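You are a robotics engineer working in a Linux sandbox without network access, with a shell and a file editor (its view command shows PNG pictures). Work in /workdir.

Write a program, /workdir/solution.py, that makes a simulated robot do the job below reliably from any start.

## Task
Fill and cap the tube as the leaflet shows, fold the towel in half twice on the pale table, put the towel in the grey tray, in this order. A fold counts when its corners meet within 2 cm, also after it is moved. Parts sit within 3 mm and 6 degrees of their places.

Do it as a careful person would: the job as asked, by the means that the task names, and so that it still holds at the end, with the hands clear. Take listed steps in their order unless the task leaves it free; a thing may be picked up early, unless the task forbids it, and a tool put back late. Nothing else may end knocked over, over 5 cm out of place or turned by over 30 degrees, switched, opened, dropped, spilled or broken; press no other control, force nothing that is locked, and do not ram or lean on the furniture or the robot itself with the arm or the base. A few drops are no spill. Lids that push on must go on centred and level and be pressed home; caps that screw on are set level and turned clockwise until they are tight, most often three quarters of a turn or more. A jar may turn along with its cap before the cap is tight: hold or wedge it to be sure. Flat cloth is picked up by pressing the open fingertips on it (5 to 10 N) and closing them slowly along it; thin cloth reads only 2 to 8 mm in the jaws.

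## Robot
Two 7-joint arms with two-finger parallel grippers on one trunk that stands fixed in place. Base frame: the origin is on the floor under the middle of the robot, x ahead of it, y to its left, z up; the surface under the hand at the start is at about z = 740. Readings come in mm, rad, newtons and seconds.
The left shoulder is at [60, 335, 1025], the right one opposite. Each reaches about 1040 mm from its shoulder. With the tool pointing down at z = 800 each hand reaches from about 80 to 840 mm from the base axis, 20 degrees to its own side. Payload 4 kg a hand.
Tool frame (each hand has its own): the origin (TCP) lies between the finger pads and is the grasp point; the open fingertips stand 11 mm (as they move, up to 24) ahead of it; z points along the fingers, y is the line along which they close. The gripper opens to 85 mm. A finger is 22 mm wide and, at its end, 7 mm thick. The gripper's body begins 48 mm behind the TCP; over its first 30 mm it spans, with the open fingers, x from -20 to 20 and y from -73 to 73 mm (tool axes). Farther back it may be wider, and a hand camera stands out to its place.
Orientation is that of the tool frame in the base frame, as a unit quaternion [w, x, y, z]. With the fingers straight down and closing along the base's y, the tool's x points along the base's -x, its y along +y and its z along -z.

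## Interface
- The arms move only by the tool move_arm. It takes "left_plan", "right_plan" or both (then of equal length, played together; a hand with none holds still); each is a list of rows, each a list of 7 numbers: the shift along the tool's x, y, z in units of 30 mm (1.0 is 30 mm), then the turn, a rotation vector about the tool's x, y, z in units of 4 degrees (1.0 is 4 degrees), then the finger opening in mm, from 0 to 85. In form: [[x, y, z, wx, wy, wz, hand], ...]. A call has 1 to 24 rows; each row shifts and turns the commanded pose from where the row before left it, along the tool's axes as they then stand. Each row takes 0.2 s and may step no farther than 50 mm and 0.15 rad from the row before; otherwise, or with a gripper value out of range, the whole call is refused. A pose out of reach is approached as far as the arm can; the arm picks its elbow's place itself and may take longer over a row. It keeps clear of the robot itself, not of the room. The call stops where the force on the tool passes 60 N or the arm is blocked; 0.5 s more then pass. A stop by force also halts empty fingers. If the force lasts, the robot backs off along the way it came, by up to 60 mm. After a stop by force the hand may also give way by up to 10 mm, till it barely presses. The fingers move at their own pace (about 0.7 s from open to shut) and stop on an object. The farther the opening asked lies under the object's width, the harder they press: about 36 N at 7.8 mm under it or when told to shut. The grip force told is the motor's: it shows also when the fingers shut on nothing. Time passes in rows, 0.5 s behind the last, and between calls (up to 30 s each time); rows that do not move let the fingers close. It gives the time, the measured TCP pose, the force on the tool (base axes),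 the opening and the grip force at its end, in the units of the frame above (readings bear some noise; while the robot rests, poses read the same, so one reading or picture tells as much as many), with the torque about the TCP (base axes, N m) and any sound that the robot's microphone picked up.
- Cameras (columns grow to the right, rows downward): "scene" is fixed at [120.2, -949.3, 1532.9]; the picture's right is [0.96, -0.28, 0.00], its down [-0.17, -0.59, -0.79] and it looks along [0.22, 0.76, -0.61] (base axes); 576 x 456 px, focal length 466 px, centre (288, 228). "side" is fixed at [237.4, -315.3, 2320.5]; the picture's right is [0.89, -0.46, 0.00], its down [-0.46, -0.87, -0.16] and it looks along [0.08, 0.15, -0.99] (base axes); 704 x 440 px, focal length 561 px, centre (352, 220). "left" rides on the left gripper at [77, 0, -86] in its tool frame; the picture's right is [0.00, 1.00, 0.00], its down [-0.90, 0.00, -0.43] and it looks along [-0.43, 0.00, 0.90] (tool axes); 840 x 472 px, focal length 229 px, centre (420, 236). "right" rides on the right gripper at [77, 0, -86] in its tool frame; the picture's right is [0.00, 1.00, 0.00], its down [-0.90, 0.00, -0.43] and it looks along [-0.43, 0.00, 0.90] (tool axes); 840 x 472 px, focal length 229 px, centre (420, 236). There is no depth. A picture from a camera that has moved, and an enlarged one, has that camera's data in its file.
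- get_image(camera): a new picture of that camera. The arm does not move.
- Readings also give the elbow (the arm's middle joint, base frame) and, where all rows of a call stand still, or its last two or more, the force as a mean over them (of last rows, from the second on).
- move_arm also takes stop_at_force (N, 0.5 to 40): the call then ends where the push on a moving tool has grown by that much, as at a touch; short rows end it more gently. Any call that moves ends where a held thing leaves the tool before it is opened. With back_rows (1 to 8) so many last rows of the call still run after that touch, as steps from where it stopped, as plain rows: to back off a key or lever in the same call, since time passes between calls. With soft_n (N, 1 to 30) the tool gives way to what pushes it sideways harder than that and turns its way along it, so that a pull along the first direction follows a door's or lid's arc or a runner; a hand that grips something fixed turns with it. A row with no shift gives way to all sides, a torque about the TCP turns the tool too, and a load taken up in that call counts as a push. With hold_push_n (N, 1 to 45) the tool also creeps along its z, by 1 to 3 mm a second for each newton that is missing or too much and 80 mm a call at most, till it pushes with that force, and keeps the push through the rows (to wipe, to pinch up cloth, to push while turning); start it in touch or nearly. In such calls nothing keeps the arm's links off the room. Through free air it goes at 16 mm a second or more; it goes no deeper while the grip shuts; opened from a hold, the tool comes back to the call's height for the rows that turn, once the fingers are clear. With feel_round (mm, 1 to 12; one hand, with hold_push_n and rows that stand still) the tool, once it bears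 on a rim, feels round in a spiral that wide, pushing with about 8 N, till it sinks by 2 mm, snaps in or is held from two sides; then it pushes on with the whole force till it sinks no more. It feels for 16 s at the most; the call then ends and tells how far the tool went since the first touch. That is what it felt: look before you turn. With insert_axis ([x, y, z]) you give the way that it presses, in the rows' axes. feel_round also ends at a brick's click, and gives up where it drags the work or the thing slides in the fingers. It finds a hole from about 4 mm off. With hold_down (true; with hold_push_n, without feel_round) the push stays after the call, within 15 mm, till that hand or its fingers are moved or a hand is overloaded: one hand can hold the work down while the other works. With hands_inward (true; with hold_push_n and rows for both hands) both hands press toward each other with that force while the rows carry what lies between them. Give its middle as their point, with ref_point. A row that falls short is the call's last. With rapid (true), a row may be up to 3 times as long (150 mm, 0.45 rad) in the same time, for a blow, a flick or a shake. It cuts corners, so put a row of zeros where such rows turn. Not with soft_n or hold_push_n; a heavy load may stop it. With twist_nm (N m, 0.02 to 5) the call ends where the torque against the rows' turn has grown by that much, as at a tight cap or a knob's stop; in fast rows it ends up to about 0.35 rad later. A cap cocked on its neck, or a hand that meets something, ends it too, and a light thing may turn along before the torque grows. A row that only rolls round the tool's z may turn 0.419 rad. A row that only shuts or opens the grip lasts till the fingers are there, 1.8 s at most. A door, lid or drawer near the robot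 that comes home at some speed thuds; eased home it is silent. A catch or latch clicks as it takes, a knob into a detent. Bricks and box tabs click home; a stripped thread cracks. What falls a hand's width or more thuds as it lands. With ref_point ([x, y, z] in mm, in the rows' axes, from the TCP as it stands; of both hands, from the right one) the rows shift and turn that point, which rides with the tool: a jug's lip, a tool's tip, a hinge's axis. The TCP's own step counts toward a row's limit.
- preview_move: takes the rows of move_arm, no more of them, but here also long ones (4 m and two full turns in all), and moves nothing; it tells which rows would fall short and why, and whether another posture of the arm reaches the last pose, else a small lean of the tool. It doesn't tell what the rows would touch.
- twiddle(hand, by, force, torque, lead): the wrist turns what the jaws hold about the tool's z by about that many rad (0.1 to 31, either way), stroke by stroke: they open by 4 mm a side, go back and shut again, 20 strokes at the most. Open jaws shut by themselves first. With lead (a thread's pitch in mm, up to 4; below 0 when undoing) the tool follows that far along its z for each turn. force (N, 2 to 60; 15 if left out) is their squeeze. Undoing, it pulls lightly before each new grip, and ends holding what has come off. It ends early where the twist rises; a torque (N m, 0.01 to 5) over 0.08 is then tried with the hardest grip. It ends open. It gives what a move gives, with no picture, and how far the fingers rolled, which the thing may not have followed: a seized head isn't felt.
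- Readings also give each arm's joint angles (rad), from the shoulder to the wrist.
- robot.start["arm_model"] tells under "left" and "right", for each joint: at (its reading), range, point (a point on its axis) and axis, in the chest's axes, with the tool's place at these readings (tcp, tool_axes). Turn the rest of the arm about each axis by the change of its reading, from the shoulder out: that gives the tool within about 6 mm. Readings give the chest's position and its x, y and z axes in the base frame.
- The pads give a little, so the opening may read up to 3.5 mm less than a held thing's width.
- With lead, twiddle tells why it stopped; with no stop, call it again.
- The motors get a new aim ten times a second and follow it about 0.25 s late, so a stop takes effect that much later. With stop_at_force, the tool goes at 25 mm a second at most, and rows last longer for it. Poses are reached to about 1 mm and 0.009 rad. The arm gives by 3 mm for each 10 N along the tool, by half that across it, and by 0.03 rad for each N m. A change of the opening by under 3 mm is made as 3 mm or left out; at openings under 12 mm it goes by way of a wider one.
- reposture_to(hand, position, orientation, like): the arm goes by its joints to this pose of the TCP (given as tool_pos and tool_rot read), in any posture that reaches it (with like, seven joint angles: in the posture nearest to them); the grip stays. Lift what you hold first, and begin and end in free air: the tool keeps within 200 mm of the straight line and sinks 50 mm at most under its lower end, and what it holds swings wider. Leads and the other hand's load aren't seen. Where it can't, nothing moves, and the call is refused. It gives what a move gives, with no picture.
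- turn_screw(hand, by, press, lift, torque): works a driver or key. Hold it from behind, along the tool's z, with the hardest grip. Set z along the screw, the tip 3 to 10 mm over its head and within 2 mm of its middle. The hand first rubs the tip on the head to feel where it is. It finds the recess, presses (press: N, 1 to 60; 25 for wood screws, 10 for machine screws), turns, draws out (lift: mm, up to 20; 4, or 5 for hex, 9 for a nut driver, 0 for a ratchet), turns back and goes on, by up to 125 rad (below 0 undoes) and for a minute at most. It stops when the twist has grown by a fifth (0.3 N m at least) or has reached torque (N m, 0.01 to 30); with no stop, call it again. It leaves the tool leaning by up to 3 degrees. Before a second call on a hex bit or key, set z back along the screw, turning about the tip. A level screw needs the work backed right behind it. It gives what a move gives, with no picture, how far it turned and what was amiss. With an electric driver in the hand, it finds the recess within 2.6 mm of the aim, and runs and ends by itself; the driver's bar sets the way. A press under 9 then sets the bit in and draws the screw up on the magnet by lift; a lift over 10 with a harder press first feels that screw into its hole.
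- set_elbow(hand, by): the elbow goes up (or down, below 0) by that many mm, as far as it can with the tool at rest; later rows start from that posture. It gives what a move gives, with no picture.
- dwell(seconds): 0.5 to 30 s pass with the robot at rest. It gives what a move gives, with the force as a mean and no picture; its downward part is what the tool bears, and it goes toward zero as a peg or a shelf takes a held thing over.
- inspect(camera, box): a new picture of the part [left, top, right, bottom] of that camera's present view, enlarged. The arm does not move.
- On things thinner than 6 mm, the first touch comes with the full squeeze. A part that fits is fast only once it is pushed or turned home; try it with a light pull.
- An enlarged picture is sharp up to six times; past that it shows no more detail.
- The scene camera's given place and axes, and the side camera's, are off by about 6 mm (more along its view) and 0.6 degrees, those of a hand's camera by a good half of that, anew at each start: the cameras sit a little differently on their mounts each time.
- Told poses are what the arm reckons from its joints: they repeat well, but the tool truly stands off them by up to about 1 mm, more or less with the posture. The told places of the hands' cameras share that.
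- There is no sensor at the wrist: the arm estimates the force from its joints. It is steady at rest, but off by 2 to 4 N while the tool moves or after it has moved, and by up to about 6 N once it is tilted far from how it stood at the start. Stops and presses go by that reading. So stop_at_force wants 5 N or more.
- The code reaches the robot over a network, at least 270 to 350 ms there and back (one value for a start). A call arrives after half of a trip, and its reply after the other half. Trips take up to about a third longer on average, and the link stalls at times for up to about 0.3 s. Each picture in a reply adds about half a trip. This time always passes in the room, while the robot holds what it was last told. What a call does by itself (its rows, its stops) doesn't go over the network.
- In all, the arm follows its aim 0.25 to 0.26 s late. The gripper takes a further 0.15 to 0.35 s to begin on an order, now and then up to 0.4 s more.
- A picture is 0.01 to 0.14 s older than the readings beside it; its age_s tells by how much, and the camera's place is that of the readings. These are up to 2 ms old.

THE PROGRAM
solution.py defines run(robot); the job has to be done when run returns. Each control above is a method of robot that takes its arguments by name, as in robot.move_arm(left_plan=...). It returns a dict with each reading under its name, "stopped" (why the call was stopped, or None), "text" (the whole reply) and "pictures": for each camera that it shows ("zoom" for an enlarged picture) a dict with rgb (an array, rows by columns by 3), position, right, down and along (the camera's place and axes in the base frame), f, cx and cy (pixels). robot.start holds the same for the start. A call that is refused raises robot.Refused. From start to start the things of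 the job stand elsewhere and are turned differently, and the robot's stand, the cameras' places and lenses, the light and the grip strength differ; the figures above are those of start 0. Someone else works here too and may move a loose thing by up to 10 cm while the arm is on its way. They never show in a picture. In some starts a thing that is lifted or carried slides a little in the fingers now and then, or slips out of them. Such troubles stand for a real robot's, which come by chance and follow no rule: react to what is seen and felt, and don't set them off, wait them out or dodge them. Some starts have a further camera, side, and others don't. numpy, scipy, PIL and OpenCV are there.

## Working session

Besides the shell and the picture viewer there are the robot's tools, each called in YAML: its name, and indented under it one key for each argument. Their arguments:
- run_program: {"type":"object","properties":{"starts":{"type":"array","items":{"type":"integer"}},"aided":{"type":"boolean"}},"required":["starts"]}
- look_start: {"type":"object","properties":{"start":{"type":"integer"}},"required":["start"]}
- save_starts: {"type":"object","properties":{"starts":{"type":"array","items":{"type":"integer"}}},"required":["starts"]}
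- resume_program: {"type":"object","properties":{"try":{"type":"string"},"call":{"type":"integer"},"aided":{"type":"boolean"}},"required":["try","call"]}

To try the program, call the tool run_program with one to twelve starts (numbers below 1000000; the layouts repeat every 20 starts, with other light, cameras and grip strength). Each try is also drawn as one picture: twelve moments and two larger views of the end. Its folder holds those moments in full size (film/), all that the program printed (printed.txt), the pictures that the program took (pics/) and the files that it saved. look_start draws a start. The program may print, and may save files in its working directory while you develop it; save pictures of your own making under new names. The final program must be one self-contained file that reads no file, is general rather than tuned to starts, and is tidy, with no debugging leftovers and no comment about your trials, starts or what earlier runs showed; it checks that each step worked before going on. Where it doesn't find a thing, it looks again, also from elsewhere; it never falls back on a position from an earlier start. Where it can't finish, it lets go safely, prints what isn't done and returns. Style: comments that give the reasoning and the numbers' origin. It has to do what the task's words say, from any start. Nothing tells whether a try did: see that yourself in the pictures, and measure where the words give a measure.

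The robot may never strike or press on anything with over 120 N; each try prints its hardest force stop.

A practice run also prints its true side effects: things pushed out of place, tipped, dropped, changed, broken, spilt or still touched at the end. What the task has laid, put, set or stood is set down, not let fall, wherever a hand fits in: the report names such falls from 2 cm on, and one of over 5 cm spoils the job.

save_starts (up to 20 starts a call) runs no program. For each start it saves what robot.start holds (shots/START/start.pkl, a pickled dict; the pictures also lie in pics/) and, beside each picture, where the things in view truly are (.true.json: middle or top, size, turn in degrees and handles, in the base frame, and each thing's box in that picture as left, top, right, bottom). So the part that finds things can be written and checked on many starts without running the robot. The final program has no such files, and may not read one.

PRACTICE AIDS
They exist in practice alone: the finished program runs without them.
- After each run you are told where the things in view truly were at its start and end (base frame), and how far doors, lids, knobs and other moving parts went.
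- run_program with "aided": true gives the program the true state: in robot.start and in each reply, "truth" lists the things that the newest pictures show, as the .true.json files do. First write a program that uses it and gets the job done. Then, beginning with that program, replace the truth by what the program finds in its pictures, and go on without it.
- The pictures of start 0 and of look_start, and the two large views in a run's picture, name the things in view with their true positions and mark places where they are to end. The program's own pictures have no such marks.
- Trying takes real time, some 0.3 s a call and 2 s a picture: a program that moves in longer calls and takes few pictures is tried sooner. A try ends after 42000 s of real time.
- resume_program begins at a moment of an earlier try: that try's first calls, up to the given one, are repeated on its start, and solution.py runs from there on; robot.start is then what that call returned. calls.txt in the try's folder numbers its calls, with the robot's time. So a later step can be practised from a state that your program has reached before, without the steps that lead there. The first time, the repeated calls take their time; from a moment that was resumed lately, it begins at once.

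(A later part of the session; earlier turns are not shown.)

View /workdir/view/e.png

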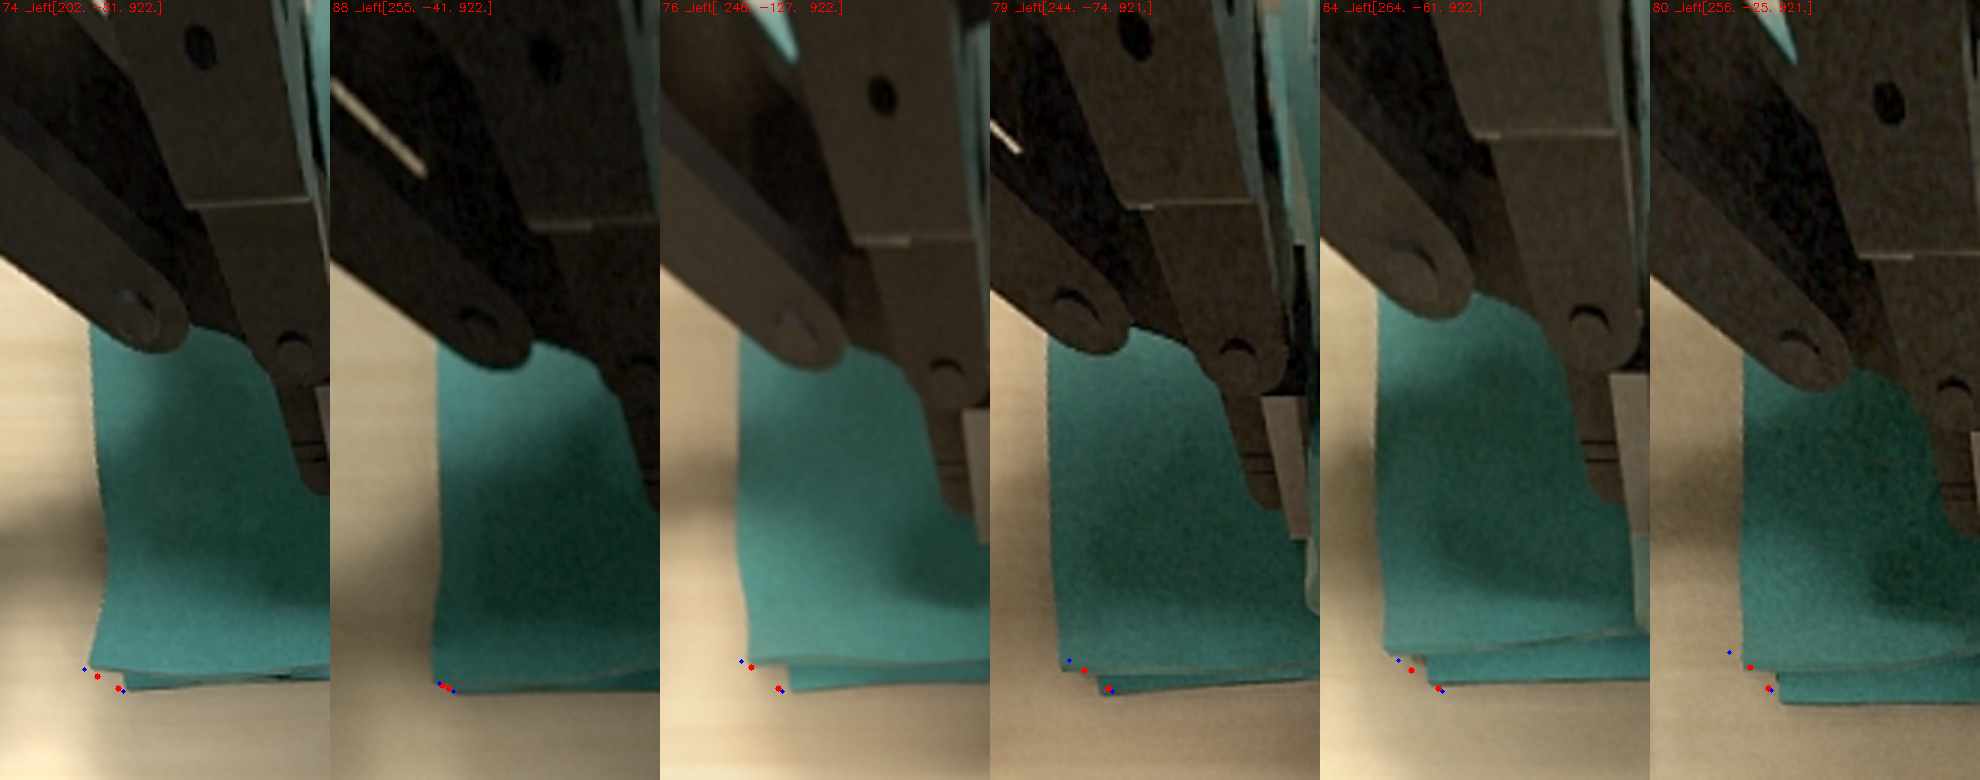

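```bash
cd /workdir; for s in 80 73 64 82 66 88 69; do echo == $s; grep -B9 -E "@FOLD1" runs/038_start$s/log.txt | grep -E "@pinched left r|@landed|@down|@opened|@FOLD1" | cut -c1-170; done
```

```text
== 80
#115 t286 @pinched left right | 293,49,-1 564,33,7 440,-245,0 269,-331,0 | l 309,48,1 w4.4/29 r 553,34,1 w2.8/27
#122 t302 @landed <326,90 a89 r246/239 C> <309,-180 a93 r265/270 C> | 580,61,194 580,-210,201 310,-183,0 326,94,1
#125 t307 @landed <326,92 a90 r159/93 C> <311,-181 a93 r245/125 C> | 421,93,68 402,-179,76 310,-183,0 326,94,1
#126 t310 @down | 364,98,13 347,-173,21 311,-184,0 315,90,1 | l 362,84,15 w4.4/28 r 348,-160,15 w2.8/26
#127 t312 @opened | 369,85,41 339,-169,28 311,-184,0 315,90,1 | 
#130 t318 @FOLD1 | 323,95,16 327,-170,8 311,-184,0 315,90,1
#247 t587 @pinched left right | 325,11,0 588,40,13 649,-380,7 376,-377,38 | l 337,11,1 w4.4/29 r 577,39,1 w2.8/25
#254 t601 @landed <325,83 a88 r245/275 C> <311,-189 a89 r270/289 C> | 581,56,194 580,-206,208 312,-192,0 325,85,6
#257 t607 @landed <325,85 a89 r165/96 C> <313,-191 a88 r266/131 C> | 420,80,68 405,-182,81 312,-192,0 325,85,6
#258 t610 @down | 363,85,13 349,-178,27 312,-192,0 317,82,6 | l 361,76,15 w4.4/28 r 350,-167,15 w2.8/24
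#259 t611 @opened | 357,71,46 338,-182,18 313,-193,0 317,82,6 | 
#262 t616 @FOLD1 | 320,83,11 332,-181,9 313,-193,0 318,82,6
== 73
#162 t424 @pinched left right | 400,-165,0 621,-307,12 593,97,-1 328,91,14 | l 332,91,2 w2.5/22 r 575,96,0 w3.6/29
#169 t439 @landed <307,79 a94 r185/263 C> <305,-193 a88 r236/284 C> | 307,79,0 308,-196,1 578,-152,183 580,106,208
#172 t446 @landed <307,79 a93 r174/104 C> <307,-192 a88 r251/145 C> | 307,79,0 308,-196,1 398,-184,57 400,74,83
#173 t450 @down | 312,82,0 300,-196,1 344,-181,5 343,78,26 | l 343,74,13 w2.5/22 r 344,-170,15 w3.2/29
#174 t451 @opened | 311,82,0 303,-197,1 351,-183,19 334,70,33 | 
#177 t456 @FOLD1 | 311,82,0 300,-194,1 304,-182,8 319,75,8
== 64
#66 t159 @pinched left right | 592,13,-1 328,-15,-1 495,-302,0 637,-407,2 | l 337,-14,3 w4.3/22 r 576,11,1 w3.6/22
#73 t174 @landed <323,37 a90 r227/231 C> <328,-236 a87 r252/298 C> | 579,-233,189 580,28,191 321,40,1 331,-237,2
#76 t180 @landed <323,40 a90 r168/95 C> <329,-236 a88 r252/140 C> | 421,-224,63 418,37,66 321,40,1 331,-237,2
#77 t184 @down | 365,-222,9 359,40,11 321,41,0 325,-235,2 | l 359,33,14 w4.3/23 r 365,-210,14 w3.2/22
#78 t186 @opened | 346,-195,46 353,44,39 320,42,1 325,-236,2 | 
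#81 t192 @FOLD1 | 320,-216,5 324,49,11 319,42,0 325,-236,2
== 82
#109 t284 @pinched left right | 263,-2,2 522,-4,14 526,-405,4 248,-412,13 | l 271,-3,1 w4.1/30 r 509,-5,1 w4.1/43
#116 t299 @landed <305,12 a88 r220/284 C> <311,-261 a90 r247/288 C> | 573,10,195 573,-251,208 311,-262,0 306,13,0
#119 t304 @landed <305,13 a88 r177/96 C> <309,-260 a89 r246/150 C> | 401,11,69 406,-248,83 311,-262,0 306,13,0
#120 t308 @down | 343,12,15 345,-248,28 307,-264,0 302,13,0 | l 342,5,14 w4.1/30 r 344,-235,15 w4.1/43
#121 t309 @opened | 333,15,39 341,-229,42 306,-263,0 300,13,0 | 
#124 t314 @FOLD1 | 308,21,7 304,-242,10 306,-263,0 300,13,0
== 66
#72 t184 @pinched left right | 577,-21,15 316,-39,0 451,-275,0 629,-430,0 | l 328,-38,1 w4.5/25 r 569,-21,2 w3.8/24
#79 t199 @landed <328,-6 a90 r214/237 C> <320,-280 a88 r249/291 C> | 579,-263,208 580,-3,193 330,-5,0 321,-279,0
#82 t204 @landed <328,-5 a90 r170/90 C> <321,-280 a88 r257/133 C> | 414,-268,83 422,-9,67 330,-5,0 321,-279,0
#83 t209 @down | 357,-264,28 366,-4,12 323,-6,0 320,-279,0 | l 365,-14,14 w4.5/24 r 358,-255,14 w3.5/24
#84 t210 @opened | 345,-260,40 355,-10,44 324,-6,0 319,-279,0 | 
#87 t216 @FOLD1 | 324,-269,6 327,1,10 324,-6,0 319,-279,0
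== 88
#68 t169 @pinched left right | 292,64,-1 564,43,0 415,-251,0 247,-340,3 | l 308,63,2 w2.8/44 r 546,45,0 w4.3/43
#75 t184 @landed <316,84 a88 r218/241 C> <321,-188 a91 r234/283 C> | 578,78,185 580,-188,194 321,-190,0 316,85,0
#78 t189 @landed <317,84 a89 r159/73 C> <319,-188 a90 r241/141 C> | 409,89,60 415,-181,69 321,-190,0 316,85,0
#79 t192 @down | 352,89,10 357,-180,14 314,-192,0 305,84,0 | l 353,77,14 w2.5/43 r 356,-163,15 w4.0/43
#80 t194 @opened | 344,68,46 354,-168,47 314,-192,0 305,84,0 | 
#83 t199 @FOLD1 | 306,85,6 314,-182,13 314,-193,0 305,84,0
== 69
#65 t162 @pinched left right | 595,42,-1 322,6,1 471,-307,0 639,-349,49 | l 336,8,1 w4.4/29 r 578,39,1 w4.8/29
#72 t177 @landed <331,62 a89 r221/230 C> <323,-209 a87 r250/296 C> | 581,-213,193 580,58,193 331,64,0 324,-214,2
#75 t183 @landed <331,62 a90 r165/92 C> <322,-211 a89 r258/136 C> | 419,-212,68 426,65,69 331,64,0 324,-214,2
#76 t187 @down | 359,-208,12 368,67,14 321,61,0 321,-215,3 | l 367,55,15 w4.4/29 r 358,-188,14 w4.4/30
#77 t189 @opened | 350,-192,47 356,63,45 321,61,0 321,-215,3 | 
#80 t194 @FOLD1 | 319,-200,8 328,71,6 321,61,0 321,-215,1
#283 t713 @pinched left right | 286,-271,8 562,-274,6 564,36,-1 295,40,0 | l 308,38,2 w4.4/29 r 550,36,1 w4.4/29
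#290 t728 @landed <324,65 a87 r240/244 C> <317,-206 a92 r251/280 C> | 327,68,5 316,-210,2 581,-211,193 581,59,193
#293 t733 @landed <325,66 a89 r173/91 C> <315,-208 a90 r262/134 C> | 327,68,5 316,-210,2 412,-203,68 418,66,68
#294 t737 @down | 318,67,5 309,-210,2 352,-200,13 363,69,13 | l 362,56,15 w4.4/29 r 352,-182,15 w4.4/29
#295 t739 @opened | 319,67,5 309,-210,2 344,-185,50 352,56,45 | 
#298 t744 @FOLD1 | 318,67,3 309,-210,2 309,-196,9 322,71,7
```

```bash
cd /workdir; cat > dev/tailstats.py <<'E'
import sys,re,glob,numpy as np
for run in sys.argv[1:]:
  for d in sorted(glob.glob(f'/workdir/runs/{run}_start*')):
    out=[]; fold=False
    for l in open(d+'/log.txt'):
        tt=re.match(r'#\d+ t(\d+)',l)
        if '@heap' in l: out.append('\n    t%s #%s'%(tt.group(1),l.split()[0][1:])+(' DBL' if '@heap True' in l else '')); fold=False
        if '@AMISS' in l or '@amiss' in l: out.append('AMISS:'+l.split('@')[1][6:30])
        if '@FOLD1' in l: out.append('FOLD1')
        if '@TRAY' in l: out.append('TRAY t'+tt.group(1))
        if fold: continue
        m=re.search(r'@pinched right \| (.*?) \| r (\S+) w(\S+)/',l)
        if m:
            C=np.array([[int(v) for v in c.split(',')] for c in m.group(1).split()],float); t=np.array([int(v) for v in m.group(2).split(',')])
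            dd=np.linalg.norm(C[:,:2]-t[:2],axis=1); out.append('P[c%d %.0f w%s]'%(dd.argmin(),dd.min(),m.group(3)))
        m=re.search(r'tailend \[.*\] (\S+)',l)
        if m: out.append('|e%.0f'%float(m.group(1)))
        m=re.search(r'@tail (\S+)(.*)\| (.*)',l)
        if m:
            C=np.array([[int(v) for v in c.split(',')] for c in m.group(3).split()],float); a=C[:,2].argmax()
            tips=[(np.array([int(x),int(y)]),int(dd),int(aa)) for x,y,dd,aa in re.findall(r'<(-?\d+),(-?\d+) [^>]*> d(\d+) a(\d+)',m.group(2))]
            s=''
            for p,dd,aa in tips:
                e=np.linalg.norm(C[:,:2]-p,axis=1); k=e.argmin()
                s+=' '+({3-a:'N',(a+2)%4:'D'}.get(k,'S') if e[k]<15 else 'f')+'%d/%d'%(dd,aa)
            out.append('(%.0f z%d%s)'%(float(m.group(1)),C[a,2],s))
        m=re.search(r'@pinched left \| (.*?) \| l (\S+) w(\S+)/',l)
        if m: out.append('L'+m.group(3))
        m=re.search(r'@pinched left right \| .* w(\S+)/.* w(\S+)/',l)
        if m: out.append('HEM %s %s'%m.groups())
        m=re.search(r'@taut (\S+)',l)
        if m: out.append('T'+m.group(1))
        if '@sheet' in l: out.append('sheet'+('+' if ' C>' in l else '-'))
        if '@landed' in l: out.append('FOLDING'); fold=True
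    print(d[-11:],*out)
E
python dev/tailstats.py 038
```

```text
038_start63 
    t44 #23 P[c3 6 w3.2] |e286 (-250 z286 D288/29 D288/59) |e265 (-208 z285 f272/34 D244/5) L4.0 T449.0 |e305 (-290 z288 D309/28 D309/57) 
    t176 #73 P[c1 17 w3.6] |e216 (-70 z264 N214/26 f217/18) L7.2 |e217 (-28 z265 f212/16 f208/0) L4.8 T418.2 sheet- sheet- |e252 (-110 z263 N221/11 f264/21) L4.4 T385.5 sheet+ 
    t372 #150 AMISS:a pose was out of reach  
    t393 #157 AMISS:a pose was out of reach  
    t412 #164 AMISS:a pose was out of reach  
    t431 #171 AMISS:a pose was out of reach  
    t449 #178 AMISS:a pose was out of reach  
    t467 #185 AMISS:a pose was out of reach  
    t484 #192 AMISS:a pose was out of reach  
    t502 #199 AMISS:a pose was out of reach 
038_start64 
    t48 #24 P[c3 28 w3.2] |e277 (-265 z261 N204/3 f280/51 f280/45) L4.3 T414.0 sheet+ 
    t135 #58 HEM 4.3 3.6 FOLDING FOLD1 TRAY t315 AMISS:forced | 288,-440,14 282 
    t336 #142 DBL P[c2 30 w13.7] |e-55 
    t384 #162 DBL P[c2 78 w4.3] |e185 (-202 z232 f200/24) L4.3 T389.7 sheet- sheet- |e177 (-160 z226 D180/36 D180/53) L4.7 T447.8 |e263 (-242 z228 D269/16) L4.7 T447.8 |e229 (-112 z218) |e271 (-284 z231) |e170 (-22 z222 D170/26) L0.0 L0.0 L0.0 |e258 (-202 z229) 
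    t753 #299
038_start66 
    t48 #24 P[c3 24 w4.8] |e278 (-250 z270 f278/51 f278/58) |e256 (-208 z267 N237/10 f260/32 f260/54) L4.8 T411.8 sheet+ 
    t158 #64 HEM 4.5 3.8 FOLDING FOLD1 TRAY t338 AMISS:the towel does not lie f 
    t359 #149 DBL P[c3 26 w8.3] |e-3 
    t407 #168 DBL P[c1 161 w11.5] |e-9 
    t462 #189 DBL P[c3 21 w4.5] |e252 (-205 z248) |e268 (-163 z250 D270/47 D270/46) |e250 (-246 z253 D255/25) L4.8 T450.9 |e260 (-116 z253 N252/13) L3.8 T413.4 sheet+ 
    t636 #254 HEM 2.9 4.8 AMISS:stopped in row 11 (left  
    t686 #270 P[c2 28 w4.8] |e263 (-250 z272 N159/16) |e254 (-208 z274 f193/8)
038_start69 
    t49 #24 P[c3 21 w4.8] |e277 (-250 z269 N163/26 f279/58 f279/29) L4.4 T413.4 sheet+ 
    t143 #58 HEM 4.4 4.8 FOLDING FOLD1 TRAY t295 AMISS:forced | 360,-383,12 362 
    t314 #136 DBL P[c3 26 w12.9] |e-60 
    t365 #155 DBL P[c2 92 w5.3] |e158 
    t429 #177 DBL P[c0 43 w4.4] |e201 (-204 z214 D202/57 D202/48 f143/6) L4.4 T382.1 sheet- sheet- |e220 (-162 z215) |e214 (-244 z222 N217/27 f196/6) L4.4 T395.2 sheet- sheet- |e287 (-114 z215 N170/2) L3.9 T367.6 sheet+ 
    t686 #274 HEM 4.4 4.4 FOLDING FOLD1
038_start71 
    t52 #28 P[c3 26 w4.3] |e261 (-250 z262 D267/17) L4.3 T450.0 |e244 (-208 z263) |e291 (-290 z264) |e248 (-160 z266 f245/15 N249/18) L3.9 T447.4 |e264 (-70 z267) |e283 (-250 z267 f203/15 D288/49 D288/37) L4.7 T447.6 
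    t311 #117 P[c0 11 w6.6] |e154 
    t357 #136 DBL P[c2 33 w4.3] |e214 (-26 z231 f193/15 D219/2) L4.7 T447.6 |e249 (-66 z228 D254/43 D254/48) L2.7 T450.6 |e266 (-108 z229 f162/19 D275/31 D275/53) L2.3 T449.5 |e267 (-206 z228 f244/29) L3.5 T446.7 |e222 (-26 z224 f203/2) L3.9 T404.2 sheet- sheet- 
    t694 #256 P[c1 2 w7.4] |e197 (-70 z283 f205/24 N195/14) L3.5 T405.9 sheet-
038_start73 
    t50 #25 P[c3 22 w3.2] |e265 (-250 z270 D261/4) L4.0 T450.1 |e263 (-208 z272) |e278 (-290 z272 D287/19) 
    t180 #72 P[c1 28 w4.3] |e268 (-70 z267 f278/32 f278/49) L4.3 T449.3 |e233 (-28 z268 f148/5 f239/18 f239/58) L4.3 T425.1 sheet- sheet- |e274 (-110 z264 N247/7 f275/8) L4.3 T392.3 sheet+ 
    t398 #154 HEM 2.5 3.6 FOLDING FOLD1 AMISS:the towel does not lie f 
    t475 #188 DBL P[c3 28 w4.7] |e264 (-113 z237 f255/6) L5.0 T403.8 sheet- sheet- |e253 (-70 z236) |e296 (-153 z236 f183/13) L4.7 T334.8 sheet- sheet- |e277 (-23 z235 f286/39 N193/22) L4.3 T383.1 sheet+ 
    t732 #285 HEM 3.6 4.3
038_start74 
    t69 #38 P[c3 20 w8.1] |e252 (-220 z255 f265/34 N199/12) L3.9 T374.6 sheet+ 
    t154 #72 HEM 2.7 3.9 FOLDING FOLD1 TRAY t310 AMISS:forced | 270,-422,10 274 
    t330 #151 DBL P[c2 26 w8.7] |e19 
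    t381 #171 DBL P[c3 161 w6.3] |e133 
    t440 #193 DBL P[c2 13 w8.7] |e-82 
    t495 #214 DBL P[c2 4 w7.2] |e9 
    t543 #233 DBL P[c0 65 w3.9] |e62 
    t602 #254 DBL P[c2 40 w8.4] |e114 
    t659 #275 DBL P[c0 29 w7.2] |e246 (-254 z234 f256/58 f256/41 N223/5) L3.9 T383.9 sheet+ 
    t743 #309
038_start76 
    t47 #24 P[c3 18 w4.8] |e256 (-250 z271 f220/4 D260/32) L4.0 T448.6 |e270 (-208 z270 f205/4) |e242 (-290 z273 N245/14) L4.4 T415.5 sheet+ 
    t214 #86 HEM 4.4 4.0 FOLDING FOLD1 TRAY t359 AMISS:forced | 258,-458,15 268 
    t378 #165 DBL P[c3 29 w8.4] |e2 
    t428 #186 DBL P[c2 145 w8.4] |e-24 
    t483 #207 DBL P[c0 4 w10.4] |e185 (-208 z231) |e230 (-165 z232 N235/40 N235/49) L4.8 T358.9 sheet+ 
    t580 #246 HEM 4.4 2.4 AMISS:stopped in row 6 (right  
    t644 #264 P[c2 22 w14.0] |e-166 
    t692 #284 DBL P[c3 93 w8.0] |e52 
    t740 #303 DBL P[c1 19 w7.6]
038_start79 
    t46 #24 P[c3 22 w5.3] |e255 (-250 z271) |e249 (-208 z272 f253/28) L4.4 T448.8 |e281 (-290 z272 f273/11 D292/22) |e256 (-160 z268 N250/0 f223/0) L5.3 |e252 (-70 z264 N261/11) L4.4 T414.3 sheet+ 
    t265 #108 HEM 4.4 4.4 FOLDING FOLD1 TRAY t413 AMISS:forced | 296,-409,9 303, 
    t432 #187 DBL P[c0 23 w12.8] |e-52 
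    t481 #206 DBL P[c2 113 w12.1] |e-13 
    t539 #228 DBL P[c3 42 w10.4] |e-116 
    t593 #249 DBL P[c1 84 w8.8] |e-81 
    t646 #270 DBL P[c3 31 w15.1] |e-99 
    t698 #291 DBL P[c1 66 w11.2] |e-58 
    t754 #312 DBL
038_start80 
    t45 #24 P[c3 14 w3.2] |e223 (-250 z281 f188/2 N225/30 N225/54) L4.8 T372.5 sheet- sheet- |e236 (-208 z282 f256/28) L4.8 T450.3 |e230 (-290 z283 f237/28 N209/3) L4.8 T363.6 sheet+ 
    t262 #107 HEM 4.4 2.8 FOLDING FOLD1 TRAY t415 AMISS:forced | 308,-436,11 322 
    t435 #186 DBL P[c2 34 w4.8] |e211 (-113 z237 N221/20 f213/18) L5.2 |e218 (-70 z234 N239/28) L4.4 T394.8 sheet+ 
    t561 #238 HEM 4.4 2.8 FOLDING FOLD1 TRAY t721
038_start82 
    t52 #25 P[c3 9 w2.9] |e219 (-250 z284 f234/59 f234/23) L6.1 |e225 (-208 z286 f248/31) L4.3 T448.0 |e243 (-290 z287) |e263 (-160 z286 f278/27 N216/4) L4.1 T377.3 sheet+ 
    t261 #101 HEM 4.1 4.1 FOLDING FOLD1 TRAY t418 AMISS:forced | 294,-427,10 285 
    t438 #181 DBL P[c2 30 w10.7] |e-54 
    t486 #200 DBL P[c3 112 w13.6] |e-87 
    t542 #223 DBL P[c2 132 w9.6] |e-67 
    t590 #242 DBL P[c3 24 w9.6] |e20 
    t648 #263 DBL P[c0 61 w7.2] |e145 
    t712 #286 DBL P[c0 17 w8.4] |e265 (-258 z225) |e261 (-210 z225)
038_start88 
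    t51 #25 P[c3 10 w2.8] |e236 (-250 z284 f238/54 f238/47 N196/4) L4.0 T373.5 sheet+ 
    t145 #60 HEM 2.8 4.3 FOLDING FOLD1 TRAY t303 AMISS:forced | 308,-396,9 310, 
    t322 #140 DBL P[c0 24 w11.2] |e-35 
    t370 #159 DBL P[c3 86 w7.8] |e220 (-273 z178 f233/54 f233/27) |e183 (-225 z178 N143/15 f210/29 f210/43) L4.7 T383.3 sheet- sheet- |e183 (-37 z154) |e160 
    t538 #223 DBL P[c0 40 w4.0] |e181 (-294 z220) |e197 (-252 z223 f152/5) L11.5 |e249 (-204 z226 f254/23 N198/8) L2.8 T398.6 sheet- sheet- |e247 (-16 z237 f267/42) L5.3
```

```bash
cd /workdir && wc -l src/*.py && ls dev
```

```text
  105 src/a_geom.py
  165 src/b_view.py
  225 src/c_parts.py
  136 src/d_arms.py
  492 src/e_tube.py
  143 src/f_cloth.py
  543 src/g_towel.py
   68 src/zdev.py
 1877 total
base.py
base0.py
build.sh
calls.py
cc.py
cloth0.py
crop.py
e2.py
e3.py
e4.py
fake.py
g_towel_017.py
g_towel_v031.py
g_towel_v032.py
g_towel_v036.py
g_towel_v037.py
joints.py
jr.py
kin.py
lanes.py
layers.py
lg.sh
mkres.py
mont.py
pv.py
q1.py
q10.py
q11.py
q12.py
q13.py
q14.py
q15.py
q2.py
q3.py
q4.py
q5.py
q6.py
q7.py
q8.py
q9.py
res.py
showlog.py
t0.py
t1.py
tails17.py
tailstats.py
tv.py
vis.py
x14.py
x15.py
x18.py
x19.py
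x20.py
x21.py
x22.py
x32.py
x33.py
x34.py
x36.py
x37.py
x38.py
xbase.py
```

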